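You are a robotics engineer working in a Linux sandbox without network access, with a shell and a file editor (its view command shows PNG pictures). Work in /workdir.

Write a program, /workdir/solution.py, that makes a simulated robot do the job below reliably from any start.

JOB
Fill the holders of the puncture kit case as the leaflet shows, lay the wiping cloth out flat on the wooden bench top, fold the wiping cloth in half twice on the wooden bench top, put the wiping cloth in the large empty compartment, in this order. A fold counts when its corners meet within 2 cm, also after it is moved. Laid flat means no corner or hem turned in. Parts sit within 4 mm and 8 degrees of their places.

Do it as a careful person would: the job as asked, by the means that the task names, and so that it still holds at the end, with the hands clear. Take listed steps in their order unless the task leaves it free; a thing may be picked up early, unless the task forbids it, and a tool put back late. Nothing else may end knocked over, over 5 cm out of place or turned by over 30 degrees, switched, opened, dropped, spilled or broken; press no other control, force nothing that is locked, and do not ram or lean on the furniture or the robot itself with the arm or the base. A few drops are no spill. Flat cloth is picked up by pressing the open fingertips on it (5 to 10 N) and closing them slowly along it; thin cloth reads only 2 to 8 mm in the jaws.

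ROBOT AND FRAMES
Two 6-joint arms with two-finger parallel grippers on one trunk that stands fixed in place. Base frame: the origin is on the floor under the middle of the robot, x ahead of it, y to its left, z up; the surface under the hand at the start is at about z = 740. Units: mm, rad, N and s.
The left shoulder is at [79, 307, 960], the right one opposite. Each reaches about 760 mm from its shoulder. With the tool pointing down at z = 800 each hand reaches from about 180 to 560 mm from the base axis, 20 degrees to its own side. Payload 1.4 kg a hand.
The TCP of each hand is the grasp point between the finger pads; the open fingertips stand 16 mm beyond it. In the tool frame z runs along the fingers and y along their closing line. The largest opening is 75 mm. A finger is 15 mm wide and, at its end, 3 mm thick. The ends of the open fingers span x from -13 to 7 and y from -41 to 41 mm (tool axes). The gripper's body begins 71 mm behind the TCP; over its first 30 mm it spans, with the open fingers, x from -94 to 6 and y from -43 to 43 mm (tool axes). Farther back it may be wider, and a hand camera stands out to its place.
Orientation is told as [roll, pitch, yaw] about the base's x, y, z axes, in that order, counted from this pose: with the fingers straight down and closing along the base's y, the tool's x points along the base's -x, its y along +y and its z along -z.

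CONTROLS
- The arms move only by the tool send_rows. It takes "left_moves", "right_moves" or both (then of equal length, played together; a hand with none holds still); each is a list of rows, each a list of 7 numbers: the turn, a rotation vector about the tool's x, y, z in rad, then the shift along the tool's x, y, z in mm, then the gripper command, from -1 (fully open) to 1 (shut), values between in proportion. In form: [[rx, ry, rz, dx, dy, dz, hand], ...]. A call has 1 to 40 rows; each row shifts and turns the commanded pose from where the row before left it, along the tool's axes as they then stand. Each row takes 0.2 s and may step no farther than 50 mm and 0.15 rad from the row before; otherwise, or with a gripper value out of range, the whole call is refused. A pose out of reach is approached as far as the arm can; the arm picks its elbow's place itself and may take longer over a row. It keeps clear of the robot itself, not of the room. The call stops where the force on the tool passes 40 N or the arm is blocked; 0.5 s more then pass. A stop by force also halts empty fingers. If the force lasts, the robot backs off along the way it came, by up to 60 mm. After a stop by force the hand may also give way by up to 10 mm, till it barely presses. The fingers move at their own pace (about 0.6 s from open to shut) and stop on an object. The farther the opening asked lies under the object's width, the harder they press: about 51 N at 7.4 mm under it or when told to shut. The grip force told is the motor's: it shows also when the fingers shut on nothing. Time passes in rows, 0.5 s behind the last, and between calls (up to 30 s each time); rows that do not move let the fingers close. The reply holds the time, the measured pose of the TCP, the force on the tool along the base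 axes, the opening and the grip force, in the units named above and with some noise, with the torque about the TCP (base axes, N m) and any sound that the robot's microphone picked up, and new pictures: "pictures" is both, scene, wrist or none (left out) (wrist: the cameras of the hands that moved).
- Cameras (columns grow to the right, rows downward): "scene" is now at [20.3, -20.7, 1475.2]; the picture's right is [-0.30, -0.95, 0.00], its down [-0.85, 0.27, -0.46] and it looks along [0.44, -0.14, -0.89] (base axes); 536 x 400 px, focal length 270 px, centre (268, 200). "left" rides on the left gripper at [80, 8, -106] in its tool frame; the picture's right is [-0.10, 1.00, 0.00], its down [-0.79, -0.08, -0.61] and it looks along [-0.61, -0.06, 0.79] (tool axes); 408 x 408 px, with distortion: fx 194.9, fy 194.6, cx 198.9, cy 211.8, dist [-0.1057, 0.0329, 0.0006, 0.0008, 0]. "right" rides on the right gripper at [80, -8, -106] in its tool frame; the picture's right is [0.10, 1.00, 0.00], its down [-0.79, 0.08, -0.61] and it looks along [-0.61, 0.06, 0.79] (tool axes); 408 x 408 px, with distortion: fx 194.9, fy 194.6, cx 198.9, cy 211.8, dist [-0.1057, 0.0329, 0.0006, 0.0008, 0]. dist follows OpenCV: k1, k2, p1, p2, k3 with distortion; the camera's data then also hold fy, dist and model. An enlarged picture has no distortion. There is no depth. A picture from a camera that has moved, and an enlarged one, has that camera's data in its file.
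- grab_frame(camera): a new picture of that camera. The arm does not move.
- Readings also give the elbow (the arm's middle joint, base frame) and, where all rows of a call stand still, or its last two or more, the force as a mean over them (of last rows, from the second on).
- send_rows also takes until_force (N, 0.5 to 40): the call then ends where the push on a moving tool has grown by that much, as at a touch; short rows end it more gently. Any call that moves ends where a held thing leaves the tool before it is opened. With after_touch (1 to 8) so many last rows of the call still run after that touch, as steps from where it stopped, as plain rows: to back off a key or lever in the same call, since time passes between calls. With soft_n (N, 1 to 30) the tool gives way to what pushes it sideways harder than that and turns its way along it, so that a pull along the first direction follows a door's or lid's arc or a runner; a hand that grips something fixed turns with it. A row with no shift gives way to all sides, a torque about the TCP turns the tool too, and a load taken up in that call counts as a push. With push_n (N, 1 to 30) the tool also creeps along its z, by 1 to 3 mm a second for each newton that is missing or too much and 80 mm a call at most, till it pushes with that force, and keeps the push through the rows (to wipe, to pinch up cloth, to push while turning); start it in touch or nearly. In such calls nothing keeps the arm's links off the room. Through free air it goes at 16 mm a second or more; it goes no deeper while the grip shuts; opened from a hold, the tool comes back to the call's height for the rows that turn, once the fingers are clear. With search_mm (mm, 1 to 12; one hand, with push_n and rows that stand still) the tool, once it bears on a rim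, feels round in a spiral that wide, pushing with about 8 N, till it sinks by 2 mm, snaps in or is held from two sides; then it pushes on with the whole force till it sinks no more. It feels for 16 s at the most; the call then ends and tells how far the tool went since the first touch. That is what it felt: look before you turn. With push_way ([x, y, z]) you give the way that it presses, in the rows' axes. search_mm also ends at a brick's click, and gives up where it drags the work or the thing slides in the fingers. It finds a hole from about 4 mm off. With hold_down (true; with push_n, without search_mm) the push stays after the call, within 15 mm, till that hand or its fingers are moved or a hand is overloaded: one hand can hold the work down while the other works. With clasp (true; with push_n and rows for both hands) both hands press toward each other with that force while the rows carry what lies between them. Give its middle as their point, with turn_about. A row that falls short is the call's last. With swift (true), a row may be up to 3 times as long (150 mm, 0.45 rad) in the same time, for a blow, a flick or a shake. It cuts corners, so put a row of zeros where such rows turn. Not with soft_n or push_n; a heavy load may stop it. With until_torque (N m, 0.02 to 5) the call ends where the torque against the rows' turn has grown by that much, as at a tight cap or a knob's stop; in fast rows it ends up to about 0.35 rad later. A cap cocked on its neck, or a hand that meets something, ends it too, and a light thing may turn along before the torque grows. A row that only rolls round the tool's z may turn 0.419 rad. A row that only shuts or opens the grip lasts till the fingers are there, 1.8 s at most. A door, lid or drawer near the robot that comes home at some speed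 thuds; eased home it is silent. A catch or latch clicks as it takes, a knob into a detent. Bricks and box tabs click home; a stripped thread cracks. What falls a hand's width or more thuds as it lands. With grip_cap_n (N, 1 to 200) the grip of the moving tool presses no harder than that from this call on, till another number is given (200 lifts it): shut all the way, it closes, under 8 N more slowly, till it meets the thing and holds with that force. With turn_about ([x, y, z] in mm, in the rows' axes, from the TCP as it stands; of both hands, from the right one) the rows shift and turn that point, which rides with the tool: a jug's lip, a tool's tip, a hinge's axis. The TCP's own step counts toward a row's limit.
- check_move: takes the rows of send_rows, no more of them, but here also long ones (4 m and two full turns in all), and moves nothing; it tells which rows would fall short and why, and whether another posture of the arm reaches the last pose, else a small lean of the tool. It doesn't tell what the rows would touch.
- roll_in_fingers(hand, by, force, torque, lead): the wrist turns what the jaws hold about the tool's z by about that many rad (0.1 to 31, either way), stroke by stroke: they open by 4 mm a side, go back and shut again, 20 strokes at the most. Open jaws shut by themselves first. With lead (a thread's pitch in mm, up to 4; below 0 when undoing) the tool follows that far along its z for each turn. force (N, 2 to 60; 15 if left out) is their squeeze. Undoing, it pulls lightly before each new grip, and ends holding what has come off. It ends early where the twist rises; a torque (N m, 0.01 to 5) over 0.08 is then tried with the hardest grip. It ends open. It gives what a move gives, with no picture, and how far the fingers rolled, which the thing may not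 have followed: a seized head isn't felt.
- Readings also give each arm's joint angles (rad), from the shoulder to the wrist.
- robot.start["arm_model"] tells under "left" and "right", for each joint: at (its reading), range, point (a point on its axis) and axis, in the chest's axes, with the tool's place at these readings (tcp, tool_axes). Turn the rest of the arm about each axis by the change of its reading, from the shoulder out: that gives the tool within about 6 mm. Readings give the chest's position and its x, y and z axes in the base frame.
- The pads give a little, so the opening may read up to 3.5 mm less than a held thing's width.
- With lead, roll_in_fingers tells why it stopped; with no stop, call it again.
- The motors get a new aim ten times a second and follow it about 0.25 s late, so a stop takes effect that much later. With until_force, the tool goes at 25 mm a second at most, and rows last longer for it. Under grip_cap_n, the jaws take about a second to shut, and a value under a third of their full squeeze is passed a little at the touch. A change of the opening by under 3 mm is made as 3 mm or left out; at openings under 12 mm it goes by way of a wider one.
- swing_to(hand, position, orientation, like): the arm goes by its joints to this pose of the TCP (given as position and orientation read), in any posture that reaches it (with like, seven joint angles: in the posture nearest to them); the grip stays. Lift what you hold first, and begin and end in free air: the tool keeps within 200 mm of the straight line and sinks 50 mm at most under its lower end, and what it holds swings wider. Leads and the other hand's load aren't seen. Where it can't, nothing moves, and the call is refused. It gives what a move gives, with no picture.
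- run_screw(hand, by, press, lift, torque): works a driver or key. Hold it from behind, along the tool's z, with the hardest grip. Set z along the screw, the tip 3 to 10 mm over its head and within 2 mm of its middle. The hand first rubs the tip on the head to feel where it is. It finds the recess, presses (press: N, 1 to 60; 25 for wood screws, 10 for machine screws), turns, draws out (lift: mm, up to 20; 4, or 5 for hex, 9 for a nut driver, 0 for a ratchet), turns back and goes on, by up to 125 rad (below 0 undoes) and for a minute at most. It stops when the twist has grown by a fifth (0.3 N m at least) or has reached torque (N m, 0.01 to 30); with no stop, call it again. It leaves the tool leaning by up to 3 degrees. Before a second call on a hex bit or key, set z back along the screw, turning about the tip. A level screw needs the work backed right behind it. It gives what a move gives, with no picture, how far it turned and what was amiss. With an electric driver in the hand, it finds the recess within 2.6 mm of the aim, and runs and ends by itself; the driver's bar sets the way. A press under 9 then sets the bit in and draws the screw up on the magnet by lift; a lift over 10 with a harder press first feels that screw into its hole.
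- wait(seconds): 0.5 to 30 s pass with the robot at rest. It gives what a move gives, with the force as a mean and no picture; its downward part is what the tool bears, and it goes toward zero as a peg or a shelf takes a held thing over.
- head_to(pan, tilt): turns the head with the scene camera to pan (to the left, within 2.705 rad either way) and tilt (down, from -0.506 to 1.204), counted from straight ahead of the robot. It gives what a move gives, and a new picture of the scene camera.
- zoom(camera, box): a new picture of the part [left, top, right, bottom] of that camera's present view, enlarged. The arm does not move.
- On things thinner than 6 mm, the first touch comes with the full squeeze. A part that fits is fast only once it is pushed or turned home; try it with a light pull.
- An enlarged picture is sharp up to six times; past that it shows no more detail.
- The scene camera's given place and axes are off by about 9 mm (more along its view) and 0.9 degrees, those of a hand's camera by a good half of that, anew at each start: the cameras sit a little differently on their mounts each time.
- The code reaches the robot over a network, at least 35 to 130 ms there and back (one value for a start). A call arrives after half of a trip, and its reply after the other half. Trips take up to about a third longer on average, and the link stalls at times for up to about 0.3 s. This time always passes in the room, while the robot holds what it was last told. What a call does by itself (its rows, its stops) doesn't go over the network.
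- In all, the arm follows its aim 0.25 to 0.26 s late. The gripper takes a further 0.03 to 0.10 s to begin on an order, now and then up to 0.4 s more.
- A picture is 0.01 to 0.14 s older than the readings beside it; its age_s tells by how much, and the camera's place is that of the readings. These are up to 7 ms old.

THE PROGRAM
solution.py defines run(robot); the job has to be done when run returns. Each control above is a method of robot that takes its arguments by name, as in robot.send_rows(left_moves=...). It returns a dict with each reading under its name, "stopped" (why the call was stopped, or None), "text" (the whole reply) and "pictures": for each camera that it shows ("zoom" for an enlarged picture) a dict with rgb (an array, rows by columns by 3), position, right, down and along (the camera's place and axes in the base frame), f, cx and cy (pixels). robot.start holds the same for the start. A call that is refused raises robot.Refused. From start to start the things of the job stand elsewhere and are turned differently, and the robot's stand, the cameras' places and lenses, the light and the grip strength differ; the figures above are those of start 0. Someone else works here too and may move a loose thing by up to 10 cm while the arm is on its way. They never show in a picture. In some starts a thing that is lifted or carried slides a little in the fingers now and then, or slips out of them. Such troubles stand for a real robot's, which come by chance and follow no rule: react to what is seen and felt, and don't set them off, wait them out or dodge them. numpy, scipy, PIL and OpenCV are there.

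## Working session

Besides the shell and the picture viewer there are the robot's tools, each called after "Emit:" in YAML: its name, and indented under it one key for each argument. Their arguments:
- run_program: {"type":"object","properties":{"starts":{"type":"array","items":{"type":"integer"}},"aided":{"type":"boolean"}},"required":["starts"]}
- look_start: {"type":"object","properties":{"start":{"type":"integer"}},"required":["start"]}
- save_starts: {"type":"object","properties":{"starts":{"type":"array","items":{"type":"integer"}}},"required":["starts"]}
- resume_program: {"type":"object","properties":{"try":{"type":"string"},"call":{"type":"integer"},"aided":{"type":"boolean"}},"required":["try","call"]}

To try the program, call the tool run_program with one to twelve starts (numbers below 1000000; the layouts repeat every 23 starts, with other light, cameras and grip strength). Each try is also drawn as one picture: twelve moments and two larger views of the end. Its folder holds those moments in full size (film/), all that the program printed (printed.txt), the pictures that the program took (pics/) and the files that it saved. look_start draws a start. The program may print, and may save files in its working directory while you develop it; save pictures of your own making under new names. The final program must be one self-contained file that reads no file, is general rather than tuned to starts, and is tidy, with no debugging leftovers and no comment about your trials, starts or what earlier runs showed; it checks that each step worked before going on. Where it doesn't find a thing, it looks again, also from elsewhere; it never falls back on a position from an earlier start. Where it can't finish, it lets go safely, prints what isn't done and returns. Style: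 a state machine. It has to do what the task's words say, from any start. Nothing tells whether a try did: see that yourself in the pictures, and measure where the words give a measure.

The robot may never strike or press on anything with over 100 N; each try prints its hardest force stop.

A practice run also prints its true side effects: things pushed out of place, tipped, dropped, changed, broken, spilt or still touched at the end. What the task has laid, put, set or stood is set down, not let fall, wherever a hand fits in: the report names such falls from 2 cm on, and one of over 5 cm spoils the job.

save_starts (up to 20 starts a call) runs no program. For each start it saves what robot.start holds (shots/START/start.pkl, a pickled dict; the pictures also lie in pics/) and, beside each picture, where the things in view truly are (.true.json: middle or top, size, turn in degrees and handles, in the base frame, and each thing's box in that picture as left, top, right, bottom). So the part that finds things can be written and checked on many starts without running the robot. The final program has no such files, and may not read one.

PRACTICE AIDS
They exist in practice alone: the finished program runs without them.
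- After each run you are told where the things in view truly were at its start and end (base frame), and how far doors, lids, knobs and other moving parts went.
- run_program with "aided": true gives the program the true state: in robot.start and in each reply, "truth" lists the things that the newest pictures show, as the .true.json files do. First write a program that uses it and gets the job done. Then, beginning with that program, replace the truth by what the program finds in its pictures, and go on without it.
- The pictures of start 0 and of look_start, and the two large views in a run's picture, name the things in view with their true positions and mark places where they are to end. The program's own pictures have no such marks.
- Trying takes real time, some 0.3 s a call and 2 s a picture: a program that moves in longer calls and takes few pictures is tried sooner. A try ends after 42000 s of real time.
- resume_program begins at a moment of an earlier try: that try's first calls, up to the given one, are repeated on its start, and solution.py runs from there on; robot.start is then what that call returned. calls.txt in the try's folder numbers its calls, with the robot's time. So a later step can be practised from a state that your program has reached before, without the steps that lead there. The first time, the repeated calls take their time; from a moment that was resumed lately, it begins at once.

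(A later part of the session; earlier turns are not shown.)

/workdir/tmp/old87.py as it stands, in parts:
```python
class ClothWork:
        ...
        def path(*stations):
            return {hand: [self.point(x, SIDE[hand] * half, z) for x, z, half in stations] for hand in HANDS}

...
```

```bash
cd /workdir && cat > dev/h1.py <<'E'
import pickle,numpy as np
np.set_printoptions(precision=1,suppress=True,linewidth=200)
D=pickle.load(open('tmp/h.pkl','rb'));seen=set();U=[]
for d in D:
    key=tuple(np.round(d['k'],0).ravel())
    if key in seen or d['hang'] is None: continue
    seen.add(key);U.append(d)
D=U
# mismatch: near half minus far half (right, left)
for d in D:
    d['hz']=-d['hang'][:,2];d['lx']=d['laid'][:,0];d['ly']=d['laid'][:,1];d['lack']=276-(d['rows'][:,1]-d['rows'][:,0]);d['mid']=d['rows'][:,:2].mean(1)
if __name__=='__main__':
    print(len(D))
    for k in ('hz','lx','ly'):
        a=np.array([d[k] for d in D]);print(k,a.mean(0),a.std(0),np.percentile(np.abs(a),[50,90,97],axis=0).T)
    print(np.corrcoef(np.array([np.r_[d['hz'],d['lx'],d['ly']] for d in D]).T))
    for d in sorted(D,key=lambda d:-np.abs(d['laid'][:,:2]).max())[:16]:
        print(d['name'],'hz',d['hz'],'lx',d['lx'],'ly',d['ly'],'lack',d['lack'][::3].round(),'mid',d['mid'][::3].round(),'est',d['rows'][::3,2].round(),'grain',np.array(d['ga'])*246,'sides',np.array(d['sides'])*246,'z',d['k'][:,2].round())
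E
python3 dev/h1.py
```

```text
163
hz [4.3 3.5] [4.9 3.5] [[ 4.   8.   9.1]
 [ 4.   7.  11. ]]
lx [ 0.6 -1. ] [4.9 5.8] [[ 2.  4. 10.]
 [ 2.  8. 13.]]
ly [-5.5 -3. ] [5.7 5.2] [[ 6.  11.  15. ]
 [ 3.   9.  13.6]]
[[ 1.  -0.1  0.8  0.  -0.   0.3]
 [-0.1  1.  -0.3  0.3 -0.2 -0.1]
 [ 0.8 -0.3  1.  -0.   0.3  0.3]
 [ 0.   0.3 -0.   1.  -0.2  0.3]
 [-0.  -0.2  0.3 -0.2  1.   0.1]
 [ 0.3 -0.1  0.3  0.3  0.1  1. ]]
097_start90 hz [  4. -17.] lx [  3. -37.] ly [  1. -17.] lack [ 8.  6.  6.  8. 16.] mid [-1.  0.  0.  0. -0.] est [-1. -2.  0. -2. -2.] grain [-1.6 -0.2  2.6] sides [-771.9  772.7] z [-1.  4.  0.  3.]
092_start66 hz [4. 5.] lx [  6. -34.] ly [ 19. -33.] lack [19. 11. 11.  8. 13.] mid [ 2.  1. -2.  2.  0.] est [ 4.  2. -1.  2.  1.] grain [ 0.3 -6.2 -3.9] sides [ 766.9 -772.2] z [-1.  9.  4. -1.]
136_start175 hz [35. -2.] lx [33. -7.] ly [12. 13.] lack [6. 4. 6. 4. 0.] mid [-4.  0.  0.  0. -1.] est [-4.  1.  2.  0. -1.] grain [-3.4 -2.5 -3.8] sides [768.5 766.2] z [ 0. -1. 18. -1.]
100_start110 hz [-6. -1.] lx [  8. -13.] ly [ 30. -22.] lack [20. 14.  2.  5. 16.] mid [ 3.  2. -0. -0. -2.] est [ 2.  2.  0.  0. -1.] grain [12.9  3.6 -2.4] sides [-759.2 -759.1] z [-1. 10.  8. -1.]
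100_start93 hz [28.  2.] lx [28. -1.] ly [0. 6.] lack [3. 3. 7. 4. 2.] mid [-2. -0.  0.  1. -1.] est [-2. -1. -2.  0. -1.] grain [-0.1 -1.9 -3. ] sides [771.8 767.7] z [ 0. -1. 12. -1.]
097_start90 hz [ 26. -10.] lx [25. 24.] ly [1. 5.] lack [26. 24. 24. 28. 40.] mid [ 0.  0. -1.  0.  1.] est [ 0. -8. -9. -3. -6.] grain [-6.3 -2.5 -5. ] sides [769.9 767.5] z [ 1. -1. -1. -1.]
125_start156 hz [3. 3.] lx [-3. -7.] ly [-12. -23.] lack [-2.  2.  6.  4.  4.] mid [-2.  1. -1.  1.  1.] est [-2.  1. -2.  0.  2.] grain [-0.8  1.3  1.9] sides [772.4 771.2] z [ 1. -1.  0. -1.]
124_start152 hz [22.  1.] lx [19. -3.] ly [-6.  2.] lack [2. 4. 4. 4. 0.] mid [-4.  0.  0.  0. -2.] est [-5.  2.  0.  0. -2.] grain [ 0.2  1.1 -0.2] sides [-771.9  769.2] z [ 0. -1. 16. -1.]
097_start83 hz [-0. -9.] lx [1. 4.] ly [-10. -18.] lack [ 8.  6.  4.  4. 16.] mid [-1.  0. -0. -1.  2.] est [-2. -2. -2. -2.  0.] grain [-7.4 -5.  -5.2] sides [762.1 764.2] z [-1.  2.  4. -1.]
124_start157 hz [8. 6.] lx [-2. -1.] ly [-17.  -6.] lack [2. 6. 6. 3. 0.] mid [-1.  0.  1.  0.  0.] est [-1.  2.  3.  1.  0.] grain [5.4 3.8 3.2] sides [-765.6 -770.7] z [ 1. -1.  2. -1.]
124_start172 hz [-9.  3.] lx [-10.  -2.] ly [-17. -10.] lack [4. 5. 6. 4. 0.] mid [-2.  0.  1.  0. -1.] est [ 0.  0. -2.  0. -1.] grain [0.8 1.3 0.4] sides [-772.2  770.5] z [ 0. -1.  5.  0.]
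091_start44 hz [4. 7.] lx [-3.  9.] ly [-15.  -9.] lack [-3.  2.  4.  5.  3.] mid [-2.  0.  1.  0.  0.] est [-2.  1. -1.  0.  0.] grain [ 0.9 -1.8 -3.1] sides [-770.8  768.5] z [ 1. -1.  2. -1.]
101_start120 hz [2. 5.] lx [-2. -2.] ly [-15.  -3.] lack [-3.  2.  6.  6. 10.] mid [-2. -0.  0.  0.  1.] est [-2. -1. -2.  0. -4.] grain [-1.  -3.9 -7.3] sides [-772.7  765. ] z [ 1. -1.  1. -1.]
104_start126 hz [ 2. 11.] lx [-2.  9.] ly [-15. -13.] lack [6. 2. 2. 4. 2.] mid [-4.  0.  1.  1.  1.] est [-3.  0.  0.  1.  1.] grain [0.1 2.6 3.4] sides [ 772.3 -771.1] z [ 0. -1. 10. -1.]
105_start145 hz [-1.  8.] lx [-4.  8.] ly [-14. -12.] lack [-2.  3.  6.  6.  6.] mid [-2. -0.  1.  1. -2.] est [-2.  0.  0. -1. -1.] grain [ 5.4  1.5 -1.4] sides [-768.4  771.2] z [-1. -1.  2.  0.]
120_start153 hz [6. 2.] lx [ 3. -2.] ly [-14.  -4.] lack [ 2. -1. -1.  2.  3.] mid [ 0.  0.  1.  1. -0.] est [ 0.  0.  1.  1. -1.] grain [ 8.9  2.2 -3.3] sides [-763.9  765.7] z [ 1. -1.  2.  0.]
```

```bash
cd /workdir && cat > dev/h2.py <<'E'
import re,sys
sys.path.insert(0,'dev')
from h1 import *
for d in D:
    n=int(d['v'].split('/')[-1][:4]);t=open('runs/'+d['name']+'/printed.txt').read()
    L=[m[2] for m in re.finditer(r'\[(\d+) \d+s\] (.*)',t) if n<int(m[1])<n+30]
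    d['w']=[float(l.split()[-1]) for l in L if l.startswith('pinch')][::-1];d['tilt']=[l.split()[2:4] for l in L if l.startswith('pinch right')][-1]
    h=next(l for l in L if l.startswith('HELD'));d['held']=[x[2][2] for x in eval(h[5:])][::-1];d['L']=L
if __name__=='__main__':
  for d in sorted(D,key=lambda d:-d['k'][2,2])[:32]:
    print(d['name'],'L%d'%(int(d['name'].split('start')[1])%23),'z2',d['k'][2,2].round(),'hz',d['hz'],'lx',d['lx'],'ly',d['ly'],'w',d['w'],'held',d['held'],'lack',d['lack'][0].round(),'est',d['rows'][0,2].round(),'true mid',d['k'][1:3,0].round(),*d['tilt'])
  w=np.array([d['w'][0] for d in D]);print(np.histogram(w,np.arange(1.5,4,.2)))
E
python3 dev/h2.py
```

```text
136_start175 L14 z2 18.0 hz [35. -2.] lx [33. -7.] ly [12. 13.] w [2.6, 1.9] held [-100, -120] lack 6.0 est -4.0 true mid [-132.  131.] -1.29 0.0
097_start83 L14 z2 16.0 hz [4. 1.] lx [-1. -2.] ly [-9. -3.] w [2.0, 2.0] held [-115, -119] lack 10.0 est -2.0 true mid [-130.  132.] -1.67 0.0
104_start129 L14 z2 16.0 hz [6. 2.] lx [-2. -4.] ly [-6.  0.] w [2.0, 2.0] held [-116, -117] lack 4.0 est -5.0 true mid [-133.  131.] -1.24 -0.08
124_start152 L14 z2 16.0 hz [22.  1.] lx [19. -3.] ly [-6.  2.] w [2.6, 1.9] held [-101, -120] lack 2.0 est -5.0 true mid [-135.  131.] -1.31 0.0
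100_start106 L14 z2 15.0 hz [8. 2.] lx [ 1. -2.] ly [-7. -2.] w [2.2, 2.5] held [-115, -119] lack 12.0 est 0.0 true mid [-129.  131.] -1.3 -0.16
100_start93 L1 z2 12.0 hz [28.  2.] lx [28. -1.] ly [0. 6.] w [1.8, 2.1] held [-96, -119] lack 3.0 est -2.0 true mid [-145.  122.] -1.27 0.0
092_start47 L1 z2 11.0 hz [8. 2.] lx [-1. -2.] ly [-5. -1.] w [2.0, 2.0] held [-116, -116] lack -0.0 est -2.0 true mid [-135.  136.] -1.15 0.0
097_start70 L1 z2 11.0 hz [7. 4.] lx [-1. -1.] ly [-6. -2.] w [2.1, 2.1] held [-117, -116] lack 0.0 est -4.0 true mid [-135.  135.] -1.3 0.0
101_start116 L1 z2 11.0 hz [8. 2.] lx [ 0. -2.] ly [-4. -2.] w [2.1, 2.1] held [-115, -116] lack 2.0 est -2.0 true mid [-131.  135.] -1.33 0.0
101_start126 L11 z2 11.0 hz [5. 5.] lx [ 2. -1.] ly [-5. -4.] w [2.2, 2.2] held [-117, -118] lack 7.0 est -3.0 true mid [-134.  132.] -1.36 -0.16
104_start116 L1 z2 11.0 hz [4. 5.] lx [0. 8.] ly [ -3. -10.] w [2.1, 2.2] held [-117, -114] lack 2.0 est -1.0 true mid [-129.  136.] -1.24 0.0
112_start139 L1 z2 11.0 hz [8. 1.] lx [ 0. -1.] ly [-5. -1.] w [2.2, 2.2] held [-115, -119] lack 4.0 est -2.0 true mid [-131.  135.] -1.3 0.0
120_start162 L1 z2 11.0 hz [7. 4.] lx [-1. -1.] ly [-4.  0.] w [2.6, 2.6] held [-115, -121] lack 1.0 est -3.0 true mid [-130.  135.] -1.23 0.0
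120_start163 L2 z2 11.0 hz [ 4. 13.] lx [ 0. 10.] ly [ -5. -10.] w [2.2, 2.2] held [-112, -106] lack 4.0 est -3.0 true mid [-130.  134.] -1.15 0.0
125_start172 L11 z2 11.0 hz [3. 5.] lx [-2. -1.] ly [-2.  0.] w [2.3, 2.3] held [-119, -118] lack 8.0 est -2.0 true mid [-130.  131.] -1.35 -0.08
097_start71 L2 z2 10.0 hz [6. 1.] lx [-1. -2.] ly [-3. -1.] w [2.0, 2.0] held [-115, -118] lack 0.0 est -2.0 true mid [-130.  138.] -1.1 0.0
100_start103 L11 z2 10.0 hz [3. 2.] lx [-2. -3.] ly [-5. -2.] w [2.2, 2.2] held [-119, -118] lack 7.0 est -2.0 true mid [-129.  133.] -1.31 -0.16
101_start117 L2 z2 10.0 hz [ 7. -0.] lx [-1. -3.] ly [-3. -4.] w [2.0, 2.0] held [-111, -115] lack -0.0 est -4.0 true mid [-134.  134.] -1.17 0.0
101_start129 L14 z2 10.0 hz [7. 4.] lx [ 3. -1.] ly [-6.  2.] w [2.0, 2.0] held [-116, -114] lack 3.0 est -3.0 true mid [-132.  135.] -1.34 -0.08
102_start117 L2 z2 10.0 hz [-5.  5.] lx [-2.  8.] ly [4. 2.] w [2.0, 2.0] held [-114, -111] lack -0.0 est 2.0 true mid [ 130. -135.] -1.61 -0.08
104_start117 L2 z2 10.0 hz [5. 1.] lx [-1. -3.] ly [-4. -3.] w [2.0, 2.0] held [-112, -117] lack 0.0 est -4.0 true mid [-133.  134.] -1.25 -0.16
104_start126 L11 z2 10.0 hz [ 2. 11.] lx [-2.  9.] ly [-15. -13.] w [2.2, 2.2] held [-122, -108] lack 6.0 est -3.0 true mid [-128.  134.] -1.33 -0.16
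104_start140 L2 z2 10.0 hz [ 7. 11.] lx [2. 7.] ly [ -9. -11.] w [2.1, 2.1] held [-113, -106] lack 1.0 est -3.0 true mid [-130.  134.] -1.18 0.0
105_start140 L2 z2 10.0 hz [7. 1.] lx [ 1. -2.] ly [-4. -4.] w [2.1, 2.1] held [-110, -118] lack -0.0 est -5.0 true mid [-134.  132.] -1.22 0.0
112_start140 L2 z2 10.0 hz [7. 1.] lx [-1. -4.] ly [-5. -4.] w [2.1, 2.1] held [-111, -118] lack 2.0 est -2.0 true mid [-130.  136.] -1.27 0.0
123_start162 L1 z2 10.0 hz [6. 4.] lx [ 0. -2.] ly [-6. -3.] w [2.9, 2.0] held [-116, -117] lack 5.0 est -1.0 true mid [-130.  134.] -1.32 0.0
124_start163 L2 z2 10.0 hz [7. 3.] lx [0. 9.] ly [ -6. -10.] w [2.2, 2.2] held [-112, -110] lack 0.0 est -3.0 true mid [-132.  136.] -1.24 0.0
125_start162 L1 z2 10.0 hz [6. 4.] lx [ 1. -1.] ly [-3. -1.] w [2.0, 2.0] held [-115, -117] lack 2.0 est -2.0 true mid [-134.  135.] -1.18 0.0
136_start163 L2 z2 10.0 hz [ 5. 11.] lx [-1.  9.] ly [-7. -9.] w [1.9, 2.2] held [-113, -108] lack 2.0 est -3.0 true mid [-132.  132.] -1.2 0.0
102_start116 L1 z2 9.0 hz [-4.  3.] lx [ 0. 13.] ly [ 5. 11.] w [2.1, 2.1] held [-120, -112] lack -0.0 est 1.0 true mid [ 130. -136.] -1.61 -0.08
102_start126 L11 z2 9.0 hz [-0. -0.] lx [-1. 13.] ly [3. 9.] w [2.2, 2.2] held [-126, -116] lack 0.0 est 0.0 true mid [ 130. -136.] -1.62 -0.08
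123_start163 L2 z2 9.0 hz [ 5. -1.] lx [ 4. -3.] ly [-4.  0.] w [1.9, 1.9] held [-113, -114] lack -2.0 est -1.0 true mid [-134.  138.] -1.27 0.0
(array([ 0,  1, 55, 77,  5, 13, 10,  2,  0,  0,  0,  0]), array([1.5, 1.7, 1.9, 2.1, 2.3, 2.5, 2.7, 2.9, 3.1, 3.3, 3.5, 3.7, 3.9]))
```

```bash
cd /workdir && ls src && wc -l src/*.py && cat src/80_job.py src/90_machine.py
```

```text
00_head.py
10_arm.py
20_view.py
30_case.py
35_board.py
40_parts.py
50_cloth.py
55_layout.py
60_calib.py
70_rig.py
80_job.py
82_planner.py
83_filler.py
85_clothhands.py
87_clothwork.py
90_machine.py
   105 src/00_head.py
   140 src/10_arm.py
   214 src/20_view.py
   142 src/30_case.py
    42 src/35_board.py
   237 src/40_parts.py
   200 src/50_cloth.py
    82 src/55_layout.py
   132 src/60_calib.py
   260 src/70_rig.py
   131 src/80_job.py
   136 src/82_planner.py
   417 src/83_filler.py
   223 src/85_clothhands.py
   312 src/87_clothwork.py
   164 src/90_machine.py
  2937 total

# ----------------------------------------------------------------------------- the job

HEAD_POSES = ((0.0, 1.1), (-0.4, 1.0), (0.4, 1.0))


class Bench:
    """Finds the case with the scene camera and calibrates the arms on it."""

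    def __init__(self, rig):
        self.rig, self.calibration = rig, rig.calibration

    def find_case(self):
        """Search the bench for the case and measure its pose anew."""
        for pan, tilt in HEAD_POSES:
            rough = spot_case(self.rig.turn_head(pan, tilt))
            if rough is None:
                continue
            view = self.rig.zoom_on(apply(rough, CASE_SHELL), 25)
            fits = [fit_case(view, T, T, ANY_SLANT, (20, 12, 8, 6)) for T in (rough, rough @ pose(rot(EZ * np.pi), 0))]
            T, info, share = fit_case_widely(view, max(fits, key=itemgetter(2))[0], 0.01, ANY_SLANT)
            trace("find_case", [f[2] for f in fits], share)
            if share > 0.3:
                self.calibration.move_case(T)
                if self.calibration.see_case("scene", view, T, info):
                    return
        raise Setback("the case was not found")

    def check_case(self):
        """Make sure that the case is where it was, or find it."""
        if self.sight_case("scene", self.rig.zoom_on(apply(self.calibration.case(), CASE_SHELL), 25), 0.005) is None:
            self.find_case()

    def view_holders(self):
        return self.rig.zoom_on(apply(self.calibration.case(), [-95, 0, 0]), 120)

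    def sight_case(self, camera, view, turn=0.02, least=0.26, slant=SLANT):
        """Fit the case in a view and learn from it; gives its pose there, or None.

        A fit has to find the least share of the walls, or half of that if it confirms what is known.
        """
        known = self.calibration.case()
        T, info, share = fit_case_widely(view, known, turn, slant)
        confirms = np.linalg.norm(apply(T, CASE_RIM) - apply(known, CASE_RIM), axis=1).max() < 5
        ok = share * (1 + confirms) > least and self.calibration.see_case(camera, view, T, info)
        trace("sight", camera, share, self.calibration.surprise, step_between(self.calibration.case(), T) * [57, 57, 57, 1, 1, 1])
        return T if ok else None

    def resight_case(self, hand, view, turn=0.02):
        """The same, for a case that may have been moved since it was last seen."""
        self.calibration.move_case(self.calibration.case())
        return self.sight_case(hand, view, turn)

    def calibrate(self, hand):
        """Look at the case from poses spread over the hand's work space."""
        rig, views, learnt = self.rig, [], 0
        rig.jaws[hand] = 75.0
        for target in self._viewpoints(hand):
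            rig.travel(hand, target, 850.0, 240.0, rest=1)
            views.append(rig.look(hand))
            learnt += self.sight_case(hand, views[-1], 0.08, 0.5, ANY_SLANT) is not None
        tips = find_fingertips(views, self.calibration.mounts[hand], rig.width(hand))
        trace("mount before", self.calibration.state[Calibration.ARM[hand]][12:18])
        if learnt < 4 or tips is None or not self.calibration.see_fingertips(hand, views[0], tips, rig.width(hand)):
            raise Setback(f"the {hand} arm could not be calibrated")
        trace("mount after", self.calibration.state[Calibration.ARM[hand]], self.calibration.surprise)

    def _viewpoints(self, hand, x=SLOT_X):
        holders = apply(self.calibration.case(), [x, 0, 0])
        toward = bearing(hand, holders)
        wishes = [(0.0, 0.0, 930, 30), (0.9, 0.0, 880, 60), (1.5, 0.3, 860, 20), (0.3, 0.45, 870, 150),
                  (0.0, -0.2, 850, -40), (-0.7, 0.1, 870, 110), (-1.4, 0.25, 870, 40)]
        for roll, tilt, z, back in wishes:
            for retreat in np.arange(0, 1.01, 0.05):
                yaw = toward + roll * (1 - 0.8 * retreat)
                point = holders - rot(EZ * yaw) @ EX * back - rot(EZ * toward) @ EX * 300 * retreat
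                T = tool_pose([max(point[0], 270), point[1], z], yaw, tilt + 0.5 * retreat, toward)
                if self.rig.margin(hand, T) > 0.08:
                    yield T
                    break

    def slide_case(self, goal):
        """Push the case over the bench by a side wall, until it is about at a pose."""
        rig, hand = self.rig, "right"
        for _ in range(4):
            case = self.calibration.case()
            step = step_between(case, goal)
            trace("slide step", step)
            if np.linalg.norm(step[3:]) < 20 and abs(step[2]) < 0.2:
                return
            grip = self._wall_grip(hand, case, goal)
            rig.jaws[hand] = 18.0
            rig.travel(hand, shifted(grip, EZ * 45), 850.0, rest=1)
            seen = self.resight_case(hand, rig.look(hand))
            if seen is None:
                self.refind_case(hand)
                continue
            grip = seen @ inverse(case) @ grip
            rig.go({hand: [grip]}, 70)
            rig.set_jaws(hand, 0.0, grip_cap_n=200)
            start, end = rig.at(hand), goal @ inverse(case) @ grip
            rig.move({hand: [end]}, 80, loaded=True)
            trailing = end[:3, 3] - rig.at(hand)[:3, 3]
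            rig.move({hand: [shifted(end, np.clip(trailing, -45, 45) * [1, 1, 0])]}, 80, loaded=True)
            trace("slid", rig.width(hand), rig.force(hand))
            self.calibration.move_case(rig.at(hand) @ inverse(start) @ case)
            rig.work_jaws(18.0, {hand: rig.at(hand)})
            self.refind_case(hand)
        raise Setback("the case did not slide into place")

    def _wall_grip(self, hand, case, goal):
        """A grip beside the holders, as upright as may be and in line with the case's middle and its way."""
        yaw, way = heading(case[:3, 0] * np.sign(case[0, 0])), unit(step_between(case, goal)[3:])
        options = [(tilt + abs(np.cross([x + 10, y, 0], way)[2]) / 150, tilt, [x, y, 23])
                   for tilt, x, y in product(np.arange(0.0, 0.72, 0.06), (-22, -44, SLOT_X), (-98, 98))]
        for _, tilt, place in sorted(options):
            grip = tool_pose(apply(case, place), yaw, tilt)
            if min(self.rig.margin(hand, T, 15) for T in (shifted(grip, EZ * 45), goal @ inverse(case) @ grip)) > 0.12:
                return grip
        raise Setback("the case is out of reach")

    def view_from_above(self, hand, x):
        """A hand's view of the case, from over a place on its long axis."""
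        self.rig.travel(hand, next(self._viewpoints(hand, x)), 850.0, rest=1)
        return self.rig.look(hand)

    def refind_case(self, hand):
        """Measure the case's pose from above with a hand, or else search for it."""
        if self.resight_case(hand, self.view_from_above(hand, 0), 0.06) is None:
            self.rig.park(*HANDS)
            self.check_case()


class Job:
    """The state machine. A state is a method that does a step, checks it and gives the next state, or None."""
    STEPS = ("filling the holders", "laying the cloth flat", "the first fold", "the second fold", "stowing the cloth")
    SETBACKS = 12  # that a state may have
    VISITS = {"spread": 60, "reopen": 3, "fold_twice": 12, "stow": 12, "check_stow": 8, "survey": 70}

    def __init__(self, robot):
        self.rig = Rig(robot)
        self.bench = Bench(self.rig)
        self.filler = Filler(self.rig, self.bench)
        self.cloth = None
        self.home = None  # of the case, while it is slid away from there
        self.uncalibrated = list(HANDS)
        self.done = 0  # of the steps
        self.visits, self.setbacks = Counter(), Counter()

    def run(self, state=None):
        state = state or self.find_case
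        while state is not None and self._within_patience(state.__name__):
            trace_state(self, state)
            self.visits[state.__name__] += 1
            try:
                state = state()
            except (Setback, self.rig.robot.Refused) as setback:
                trace("SETBACK", setback)
                print(f"Setback in {state.__name__}: {setback}")
                self.setbacks[state.__name__] += 1
                self._let_go()
                state = {self.calibrate: self.find_case, self.pick: self.survey, self.place: self.survey,
                         self.fold_once: self.spread, self.fold_twice: self.inspect, self.stow: self.check_stow,
                         self.free_cloth: self.inspect}.get(state, state)
        self._let_go(*HANDS)
        trace_end(self)
        self._report()

    def _within_patience(self, name):
        return self.setbacks[name] <= self.SETBACKS and self.visits[name] < self.VISITS.get(name, np.inf)

    def _let_go(self, *parked):
        """Set down whatever is held, and park some hands."""
        for _ in range(3):
            with suppress(Setback, self.rig.robot.Refused):
                self.filler.put_back()
                if self.cloth:
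                    self.cloth.hands.set_down(self.cloth.point(370, -100, 0))
                self.rig.park(*parked)
                return

    def _report(self):
        undone = list(self.STEPS[self.done:])
        if self.done and self.filler.empty():
            undone.insert(0, self.STEPS[0])
        if self.home is not None:
            undone.append("sliding the case back to its place")
        print("Not done: " + "; ".join(undone) + "." if undone else "The kit is packed.")

    def _slide(self, goal):
        if self.home is None:
            self.home = self.rig.calibration.case()
        self.bench.slide_case(goal)

    def _slide_aside(self, room):
        case = self.rig.calibration.case()
        self._slide(pose(case[:3, :3], [400, self.cloth.y - room - 150 * abs(case[1, 0]), BENCH_Z]))

    # The states

    def find_case(self):
        self.rig.park(*HANDS)
        self.bench.find_case()
        self.bench.sight_case("scene", self.bench.view_holders())
        return self.calibrate

    def calibrate(self):
        while self.uncalibrated:
            self.bench.calibrate(self.uncalibrated[0])
            self.rig.park(self.uncalibrated.pop(0))
        return self.survey

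    def survey(self):
        """See which holders are filled: before each part, before the cloth, and at the very end."""
        self.filler.survey()
        if not self.filler.choose():
            self.done = max(self.done, 1)
            return self.make_room if self.done == 1 else None if self.home is None else self.restore
        case = self.rig.calibration.case()
        lack = 265 - apply(case, [[RING_X, y, 0] for y, _ in RINGS])[:, 0].min()
        if lack > 35:  # the holders are too close to the robot for a hand to get at them
            self._slide(shifted(case, EX * lack))
            return self.survey
        return self.pick

    def pick(self):
        self.filler.pick()
        return self.place

    def place(self):
        self.filler.place()
        return self.survey

    def make_room(self):
        """Slide the case out of the only part of the bench that both hands reach."""
        self.cloth = ClothWork(self.rig, self.filler.layout.board)
        self._slide_aside(380)
        return self.spread

    def spread(self):
        self.done = 2 if self.cloth.spread() else 1
        return self.fold_once if self.done == 2 else self.spread

    def fold_once(self):
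        self.cloth.fold_once()
        return self.inspect

    def fold_twice(self):
        self.cloth.fold_twice()
        return self.inspect

    def inspect(self):
        """See whether the cloth has the folds that it should have by now."""
        folds = self.cloth.look().folds
        if not folds or folds + 2 < self.done:
            return self.reopen
        self.done = folds + 2
        return self.fold_twice if folds == 1 else self.stow

    def reopen(self):
        self.done = 1
        self._let_go()
        self.cloth.begin(-1)
        return self.spread

    def stow(self):
        self.bench.refind_case("right")
        self.cloth.stow()
        return self.check_stow

    def check_stow(self):
        """See that the cloth lies within the compartment."""
        view = self.bench.view_from_above("right", COMPARTMENT_X)
        case = self.bench.resight_case("right", view)
        overhang = self.cloth.overhang(view, self.rig.calibration.case() if case is None else case)
        if overhang is None:
            return self.free_cloth
        if overhang > 10 + 2 * self.visits["check_stow"]:
            return self.stow
        self.done = 5
        return self.restore

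    def free_cloth(self):
        """The cloth was lost on its way, maybe on the case's wall: slide the case from under it."""
        self._slide_aside(470)
        return self.inspect

    def restore(self):
        self.bench.slide_case(self.home)
        self.home = None
        return self.survey


def run(robot):
    Job(robot).run()
```

```bash
cd /workdir && cat src/83_filler.py
```

```text
class Filler:
    """Finds the parts and seats them in their holders."""
    SQUEEZE, LOOSE, PRESS = 25.0, 12.0, 2.8

    def __init__(self, rig, bench):
        self.rig, self.bench, self.layout = rig, bench, Layout(rig.calibration)
        self.seated = set()  # of (kind, number of the holder)
        self.attempts = Counter()
        self.doubted = []  # parts that were seen but could not be picked
        self.holder = self.part = self.grasp = None

    # Looking

    def survey(self):
        """Measure the case, the parts, the board and the cloth with the scene camera."""
        rig, layout = self.rig, self.layout
        rig.park(*HANDS)
        self.bench.check_case()
        covered = spot_cloth(rig.turn_head(*HEAD_POSES[0]))
        layout.cloth = np.zeros((0, 3)) if covered is None else covered
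        case = layout.case()[:3, 3]
        views = [rig.zoom_on([370, case[1] + aside, BENCH_Z], 215) for aside in (330, 20)] + [self.bench.view_holders()]
        layout.parts = self._parts_in(views)
        loose = [part.place for part in layout.parts if outside(layout.case(), CASE_HALF, part.place) > 0]
        near = np.mean(loose or [[320, case[1] + 280, 0]], 0) if layout.board is None else layout.board[:3, 3]
        board = spot_board(views[0], near)
        if board is not None:
            moved = layout.board is None or np.linalg.norm(board[:3, 3] - near) > 6
            layout.board = board
            if moved:
                layout.parts = self._parts_in(views)
        if layout.board is None:
            raise Setback("the parts board was not found")
        seen = self._see_case(views[2], layout.case())
        layout.parts += [Part(holder[0], layout.seat(*holder)) for holder in self.seated if not self._part_in(holder)]
        self.seated = {holder for holder in self.seated
                       if self._sits(views[2], seen, holder, 4.2) or self._sits_from_close(holder)}
        key = KEY, 0
        if key in self.seated and (self.holder == key or not self.empty()) and self._stands_proud(key):
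            self.seated.remove(key)
        trace("survey", [(p.kind.name[-3:], int(p.place[0]), int(p.place[1]), round(p.score, 2)) for p in layout.parts], board is None)

    def _parts_in(self, views, known=()):
        parts = []
        for kind in KINDS:
            own = [part for part in known if part.kind is kind]
            for part in sorted((p for view in views for p in self.layout.find(view, kind)), key=lambda p: -p.score):
                if all(np.linalg.norm(apply(p.pose, p.kind.cloud) - part.place, axis=1).min() > 0.35 * kind.width
                       for p in own + parts):
                    own.append(part)
            parts += sorted(own, key=lambda p: self._doubts(p) - p.score)[:len(kind.seats)]
        return parts

    def _doubts(self, part):
        return sum(p.kind is part.kind and np.linalg.norm(p.place - part.place) < 15 for p in self.doubted)

    def _part_in(self, holder):
        seat = self.layout.seat(*holder)[:3, 3]
        return next((p for p in self.layout.parts if p.kind is holder[0] and np.linalg.norm(p.place - seat) < 16), None)

    def _sits(self, view, case, holder, limit):
        """Whether a part appears level and within so many mm of its seat; None if it cannot be made out."""
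        kind, number = holder
        seat = case @ kind.seats[number]
        found = self.layout.find(view, kind, seat, 0.25 if holder in self.seated else 0.07)
        trace_fit("check", view, kind, found[0].pose if found else seat)
        if not found:
            trace("CHECK", kind.name, limit, "unseen", true_part(kind, number))
            return None
        T = found[0].pose
        askew = turned_about(seat, -kind.turn_onto(T, seat), seat[:3, 3])
        moves = apply(askew, kind.corners) - apply(seat, kind.corners)
        sight = unit(seat[:3, 3] - view.pose[:3, 3])
        shift, sway = (np.linalg.norm(np.cross(m, sight), axis=-1).max() for m in (T[:3, 3] - seat[:3, 3], moves))
        trace("CHECK", kind.name, limit, found[0].score, shift, sway, true_part(kind, number))
        if kind is KEY:  # its dark side can pass for a part of its top
            shift *= 0.65
        if kind is LEVER and self.attempts[holder] < 3:
            sway *= 2.2
        return bool(max(shift, sway) < limit)

    def _sits_from_close(self, holder):
        """A hand camera's verdict on a part that glare or shade may have hidden from the scene camera."""
        seat = self.layout.seat(*holder)
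        _, hand, T = min(((cost + np.linalg.norm((T - seat)[:3, 3]) / 50, hand, T)
                          for cost, hand, T in self._vantages(seat[:3, 3])), key=by_first)
        view = self._view_from(hand, T, apply(seat, holder[0].corners), 45)
        return self._sits(view, self._see_case(view, self.layout.case()), holder, 4.2)

    def _stands_proud(self, holder):
        """Whether the fingertips meet a part above its seat. The key is too dark for a tilt to show in pictures."""
        rig, kind, seat = self.rig, holder[0], self.layout.seat(*holder)
        grasps = Planner(rig, self.layout, self._part_in(holder), seat, False).grasps(seat)
        if not grasps:
            return False
        _, hand, tool, _ = grasps[0]
        view = self._view_from(hand, shifted(tool, EZ * 35), apply(seat, kind.corners), 45)
        top = apply(self._see_case(view, self.layout.case()) @ kind.seats[holder[1]], EZ * kind.corners[:, 2].max())
        tool = shifted(tool, top - apply(tool, TIPS) + EZ * 5.5 * abs(tool[2, 0]))
        rig.jaws[hand] = 0.6 * kind.width
        rig.go({hand: [rig.above(hand, tool, 25)]}, 80, rest=1)
        rig.ease(hand, shifted(tool, EZ * 12), 2.0, 12.0)
        rig.move({hand: [tool, pressing(hand, tool, 1.5)]}, 15, rest=1, loaded=True)
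        proud = rig.at(hand)[2, 3] - tool[2, 3]
        trace("CHECK felt", proud, rig.at(hand)[:2, 3] - tool[:2, 3], top - seat[:3, 3], rig.force(hand), true_part(*holder))
        rig.move({hand: [rig.above(hand, tool, rise) for rise in (proud, 20, 40)]}, 70, rest=1)
        return proud > 2.7 + 0.3 * self.attempts[holder]

    def _other_views(self):
        """Views of what the deck hides from the scene camera, and of the rest of the bench."""
        rig, y = self.rig, self.layout.board[1, 3]
        for aside in (70, -70, 210, -210):
            hand = "left" if y + aside > -30 else "right"
            rig.park(other(hand))
            rig.jaws[hand] = 75.0
            rig.travel(hand, tool_pose([275, y + aside, 850], 0.0, -0.35), rest=1)
            yield rig.look(hand)
        rig.park(*HANDS)
        for pan, tilt in HEAD_POSES:
            wide = rig.turn_head(pan, tilt)
            for corner in product((0, 0.275, 0.55), (0.1, 0.35)):
                yield rig.zoom("scene", np.r_[corner, np.add(corner, 0.45)] * np.tile(wide.size, 2))

    def empty(self):
        return [(kind, k) for kind in KINDS for k in range(len(kind.seats)) if (kind, k) not in self.seated]

    def choose(self):
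        """Take on the next empty holder and a part for it; False if all are filled."""
        empty = self.empty()
        if not empty:
            return False
        kind, views = empty[0][0], self._other_views()
        for looks, view in enumerate(chain([None], views)):
            if view is not None:
                self.layout.parts = self._parts_in([view], self.layout.parts)
            placed = [self._part_in(holder) for holder in self.seated]
            free = [part for part in self.layout.parts if part.kind is kind and part not in placed]
            sure = [part for part in free if part.score > kind.doubtful and not self._doubts(part)]
            if sure and (looks >= 2 or self.seated or len(self.layout.parts) == len(empty)) or free and looks >= 4:
                break
        if not free:
            raise Setback(f"no {kind.name} was found")
        pairs = product([holder for holder in empty if holder[0] is kind], sure or free)
        self.holder, self.part = min(pairs, key=lambda pair: self._awkwardness(*pair) + 4 * self._doubts(pair[1]))
        return True

    def _awkwardness(self, holder, part):
        if self._part_in(holder):
            return -1 if self._part_in(holder) is part else 9
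        return np.linalg.norm(part.kind.turn_onto(part.pose, self.layout.seat(*holder)))

    def _planner(self):
        return Planner(self.rig, self.layout, self.part, self.layout.seat(*self.holder), self.holds())

    def _in_sight(self, hand, T):
        """A pose of a hand, moved ahead until the deck is out of its camera's way."""
        for _ in range(2):
            T = self.rig.leaned(hand, self.rig.off_deck(hand, shifted(T, EX * max(190 - apply(T, CAMERA)[0], 0))), 0.05)
        return T

    def _vantages(self, place):
        """Poses from which a hand's camera sees a place, each with its cost and its hand."""
        for hand, yaw, tilt in product(HANDS, np.radians(np.arange(0, 360, 20)), (0.15, 0.3, 0.45, 0.6)):
            T = self._in_sight(hand, tool_pose(place, yaw, tilt) @ pose(UPRIGHT, [-12, 0, -65]))
            yield tilt + 10 * max(0.25 - self.rig.margin(hand, T, 10), 0), hand, T

    def _view_from(self, hand, T, points, margin):
        """An enlarged picture of some points, from about this pose of a hand."""
        rig, T = self.rig, self._in_sight(hand, T)
        while hand_clearance(T, 75.0, self.layout.clutter()) < 10:
            T = self._in_sight(hand, rig.raised(hand, T, T[2, 3] + 5))
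        rig.park(other(hand))
        rig.jaws[hand] = 75.0
        rig.travel(hand, T, 835.0, rest=1)
        return rig.zoom_on(points, margin, hand)

    def _look_at_part(self, hand, T):
        """Measure the part anew from about this pose of a hand; gives the line of sight."""
        part = self.part
        view = self._view_from(hand, T, apply(part.pose, part.kind.corners), 28)
        found = self.layout.find(view, part.kind, part.pose)
        trace_fit("look", view, part.kind, found[0].pose if found else part.pose)
        least = part.kind.doubtful - 0.08 * (self._doubts(part) - 1)
        if not found or found[0].score < least + 0.1 * (np.linalg.norm(found[0].place - part.place) > 20):
            raise Setback(f"the {part.kind.name} is not where it was seen")
        trace("look", part.kind.name, found[0].score, found[0].place - part.place, part.kind.turn_onto(found[0].pose, part.pose), np.linalg.norm(part.kind.lean(found[0].pose)))
        part.pose = found[0].pose
        return unit(part.place - view.pose[:3, 3])

    def _look_from_aside(self):
        """A lever shows only from the side which end is its tip."""
        part = self.part
        for _ in range(2):
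            options = [(cost - 4 * min(abs(unit(part.place - apply(T, CAMERA)) @ part.pose[:3, 1]), 0.6), hand, T)
                       for cost, hand, T in self._vantages(part.place)]
            if abs(self._look_at_part(*min(options, key=by_first)[1:]) @ part.pose[:3, 1]) > 0.35:
                return

    # Picking

    def pick(self):
        """Grip the chosen part, lift it and see how it is held."""
        rig, part, grasp = self.rig, self.part, None
        self.doubted.append(copy(part))
        if part.kind is LEVER:
            self._look_from_aside()
        for _ in range(4):
            before, grasp = grasp, self._best_grasp(grasp)
            if before and before.hand == grasp.hand and self._change(before, grasp) < 1:
                break
            self._look_at_part(grasp.hand, shifted(grasp.tool, EZ * 35))
        hand, tool, width = grasp.hand, grasp.tool, np.ptp(apply(grasp.hold, part.kind.corners)[:, 1])
        trace("GRASP", part.kind.name, hand, grasp.cost, "yaw", heading(-tool[:3, 0]), "tilt", -tool[2, 0], "sway", tool[2, 1])
        rig.jaws[hand] = width + np.clip(hand_clearance(tool, width, self.layout.clutter(part)), 7, 14)
        rig.go({hand: [rig.raised(hand, tool, rig.at(hand)[2, 3])]}, 80, rest=1)
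        rig.go({hand: [rig.above(hand, tool, 25)]}, 80, rest=1)
        rig.ease(hand, shifted(tool, EZ * 5), 2.0, 12.0)
        rig.ease(hand, tool, 0.7, 3.0)
        rig.set_jaws(hand, 0.0, loaded=True, grip_cap_n=self.SQUEEZE)
        hold = inverse(rig.at(hand)) @ tool @ grasp.hold
        hold[1, 3] = 0
        if abs(hold[2, 1]) < 0.1:
            hold = turned_about(hold, turn_between(hold[:3, 1], EY * np.sign(hold[1, 1])), hold[:3, 3])
        self.grasp = grasp._replace(hold=hold)
        trace("gripped", rig.width(hand), width, rig.at(hand)[:3, 3] - tool[:3, 3])
        if not min(width, part.kind.width) - 6 < rig.width(hand) < width + 3.5:
            raise Setback(f"the {part.kind.name} was not gripped")
        self.doubted.pop()
        lifted = rig.above(hand, tool, 25)
        rig.go({hand: [lifted]}, 70)
        if apply(lifted, CAMERA)[0] < 185:
            self._carry(self._in_sight(hand, shifted(lifted, EZ * 25)), 0)

    @staticmethod
    def _change(before, grasp):
        return np.linalg.norm(step_between(before.tool, grasp.tool) / ([0.45] * 3 + [20] * 3))

    def _best_grasp(self, before):
        """The best grasp, with a liking for the one chosen before."""
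        grasps = self._planner().first_grasps()
        if not grasps:
            raise Setback(f"there is no way to grip the {self.part.kind.name}")
        if before:
            grasps.sort(key=lambda g: g.cost + 0.5 * min(self._change(before, g) + 2 * (g.hand != before.hand), 2))
        return grasps[0]

    def holds(self):
        return self.grasp is not None and self.rig.width(self.grasp.hand) > 6

    def _see_hold(self, margin=20):
        """Measure how the part sits in the fingers; gives the view."""
        rig, kind, (_, hand, _, hold) = self.rig, self.part.kind, self.grasp
        if not self.holds():
            raise Setback(f"the {kind.name} slipped from the fingers")
        tool = rig.at(hand)
        view = rig.zoom_on(apply(tool @ hold, kind.corners), margin, hand)
        to_part = np.kron(np.eye(2), hold[:3, :3].T)
        info = to_part @ spread_info([0.012, 0.012, 0.02], [1.2, 0.6, 0.8]) @ to_part.T
        T, score = fit_part(view, kind, tool @ hold, info, CLOSE[1:])
        strayed = np.linalg.norm((T - tool @ hold)[:3, 3]) > 5
        fits = [(T, score - 0.12 * strayed), (tool @ hold, kind.doubtful + 0.05)]
        for turn, along, out in product((0, -0.35, 0.35), (0, -9, 9), (0, 7)):
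            slid = tool @ shifted(turned_about(hold, EY * turn, TIPS), [along, 0, out])
            T, score = fit_part(view, kind, slid, info / 60, CLOSE)
            fits.append((T, score - 0.12))
            if fits[0][1] > kind.doubtful + 0.12:
                break
        T, score = max(fits, key=itemgetter(1))
        trace("hold", score, fits[0][1], (inverse(tool) @ T)[:3, 3] - hold[:3, 3], np.linalg.norm(kind.turn_onto(T, tool @ hold)) * 57, rig.width(hand))
        trace_fit("hold", view, kind, T)
        self.grasp = self.grasp._replace(hold=inverse(tool) @ T)
        return view

    # Placing

    def _carry(self, tool, rise):
        """Bring the part so many mm over a pose of the hand, no higher than what lies on the way demands."""
        rig, (_, hand, _, hold) = self.rig, self.grasp
        target = rig.above(hand, tool, rise)
        things = np.r_[self.layout.clutter(self.part), self.layout.walls()]
        tree, load, start = cKDTree(things), apply(hold, self.part.kind.cloud), rig.at(hand)
        for height in np.arange(BENCH_Z + 50, BENCH_Z + 140, 10):
            ends = [rig.raised(hand, T, height) for T in (start, target)]
            path = ends[:1] + rig.route(hand, ends[1], 0.0, ends[0])
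            passed = [stepped(a, step_between(a, b) * share) for a, b in zip(path, path[1:])
                      for share in np.arange(8) / 7]
            if all(min(hand_clearance(T, rig.width(hand), things), tree.query(apply(T, load))[0].min()) > 12
                   for T in passed):
                break
        rig.go({hand: path + [target]}, 120, rest=1)

    def place(self):
        """Seat the held part, or else set it down where it can be gripped better."""
        self._see_hold()
        planner = self._planner()
        seating = planner.seating(self.grasp)
        if self.part.kind is KEY and outside(self.layout.case(), CASE_HALF, self.grasp.tool[:3, 3]) < 0:
            seating = seating._replace(cost=seating.cost + 10)  # it may be held askew; on the bench it drops level
        ways = planner.detours([self.grasp._replace(cost=0)]) if seating.cost > 3 else []
        trace("PLACE", seating.cost, ways and ways[0][0])
        if ways and ways[0][0] < 1.5 * seating.cost:
            self._carry(ways[0][2].tool, 25)
            self._set_down(ways[0][2].tool)
        elif np.isfinite(seating.cost):
            self._carry(seating.tool, 30)
            self._seat(seating.tool)
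        else:
            raise Setback(f"the {self.part.kind.name} cannot be placed as it is held")

    def _set_down(self, tool):
        hand = self.grasp.hand
        self.rig.move({hand: [shifted(tool, EZ * 5), pressing(hand, tool, 2.0)]}, 40, loaded=True)
        self._release(12.0)

    def _release(self, play):
        rig, hand = self.rig, self.grasp.hand
        here = rig.at(hand)
        rig.move({hand: [here]}, 40, loaded=True)
        rig.work_jaws(max(rig.width(hand), self.part.kind.width) + play, {hand: here})
        self.grasp = None
        rig.move({hand: [rig.above(hand, here, rise) for rise in (15, 35)]}, 70, rest=1)

    def put_back(self):
        """Set down whatever part is held, where it was taken."""
        if self.holds():
            if np.linalg.norm(self.rig.at(self.grasp.hand)[:2, 3] - self.grasp.tool[:2, 3]) > 10:
                self._carry(self.grasp.tool, 25)
            self._set_down(self.grasp.tool)
        elif self.grasp is not None:
            self._release(12.0)

    def _without_parts(self, view):
        view = copy(view)
        view.clear = view.clear.copy()
        view.hide([apply(part.pose, part.kind.corners) for part in self.layout.parts], 2)
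        return view

    def _see_case(self, view, guess):
        """The case's pose in a close view."""
        view = self._without_parts(view)
        T, _, share = fit_case_widely(view, guess, 0.015, enough=0.6)
        trace("case", share, step_between(guess, T) * [57, 57, 57, 1, 1, 1], level=2)
        trace_case(view, T)
        return T if share > 0.3 else guess

    def _aim(self, case):
        """The case's pose as the hand's camera shows it, and the pose of the hand that seats the part."""
        view, (kind, number) = self._see_hold(45), self.holder
        tool = self.rig.at(self.grasp.hand)
        T = self.part.pose = tool @ self.grasp.hold
        case = self._see_case(view, case)
        seat = case @ kind.seats[number]
        axis = 2 if kind.is_round else 0
        aligned = turned_about(tool, turn_between(T[:3, axis], seat[:3, axis]), T[:3, 3])
        return case, shifted(aligned, seat[:3, 3] - T[:3, 3])

    def _seat(self, target):
        rig, hand, (kind, number) = self.rig, self.grasp.hand, self.holder
        known = self.layout.case()
        self.part.pose = rig.at(hand) @ self.grasp.hold
        view = self._without_parts(rig.look(hand))
        case = self.bench.sight_case(hand, view, least=0.35)
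        if case is None:
            rig.calibration.move_case(known)
            case = self.bench.sight_case(hand, view, 0.06, 0.5)
        if case is None or np.linalg.norm((case @ inverse(known) @ target - target)[:3, 3]) > 25:
            raise Setback("the case is not where it was seen")
        target = case @ inverse(known) @ target
        for vigour in (2.4, 3.2):
            rig.move({hand: [shifted(target, EZ * 13)]}, 60, rest=1)
            case, target = self._aim(case)
            entry = shifted(target, -2 * (kind is CARTRIDGE) * case[:3, 0])  # a round end finds its own way in
            rig.ease(hand, shifted(entry, EZ * 3), 0.5, 2.0)
            trace_seat(self, "over", case, target)
            rig.move({hand: [pressing(hand, entry, self.PRESS)]}, 30, rest=1, loaded=True)
            trace("SEAT", kind.name, int(vigour), rig.at(hand)[:3, 3] - target[:3, 3])
            trace_seat(self, "pressed", case, target)
            self._jiggle(hand, entry, vigour, -case[:3, 0])
            trace("SEARCHED", rig.at(hand)[:3, 3] - target[:3, 3])
            trace_seat(self, "stirred", case, target)
            off = rig.at(hand)[:3, 3] - target[:3, 3]
            if off[2] < 2.5 and np.linalg.norm(off[:2]) < 3.8:
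                break
        self._release(6.0)
        rig.calibration.unsettle_case()
        self.attempts[self.holder] += 1
        self.part.pose = case @ kind.seats[number]
        if off[2] > 5.5 or kind is not KEY and self._looks_amiss(hand, target, case):
            raise Setback(f"the {kind.name} does not sit in its holder")
        self.seated.add(self.holder)

    def _jiggle(self, hand, tool, force, rearward):
        """Press the part down and work it to and fro, so that it slips off a holder's wall into its seat."""
        across = level(heading(tool[:3, 1]))
        along = np.cross(EZ, across) * np.sign(np.cross(EZ, across) @ rearward)
        path = []
        for step in range(1, 37):
            swell = force * min(0.6 + step / 40, 1, (36 - step) / 6)
            aside = swell * (along * np.sin(step * np.pi / 8) + 0.4 * across * np.sin(step * 1.3))
            turn = 0.015 * swell * (EZ * np.sin(step) + across * np.sin(step * 1.7))
            T = turned_about(pressing(hand, tool, self.PRESS, aside), turn, apply(tool, TIPS))
            path.append(self.rig.off_deck(hand, T, self.rig.width(hand), 5))
        squeeze = self.LOOSE if self.part.kind is LEVER else self.SQUEEZE  # a lever has to pivot in the fingers
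        self.rig.move({hand: path}, 60, rest=1, loaded=True, grip_cap_n=squeeze)

    def _looks_amiss(self, hand, tool, case):
        """Whether the part that was let go at this pose of the hand is seen to be off its seat."""
        rig = self.rig
        above = rig.raised(hand, tool, tool[2, 3] + 50 + 15 * (self.part.kind is GLUE))
        ahead = self._in_sight(hand, shifted(above, unit(above[:3, 0] * [-1, -1, 0]) * 35))
        rig.go({hand: [ahead if rig.margin(hand, ahead) > 0.05 else self._in_sight(hand, above)]})
        rig.set_jaws(hand, 75.0, 2)
        view = rig.zoom_on(apply(self.part.pose, self.part.kind.corners), 45, hand)
        limit = min(3.1 + 0.4 * self.attempts[self.holder], 4.2)
        return self._sits(view, self._see_case(view, case), self.holder, limit) is False
```

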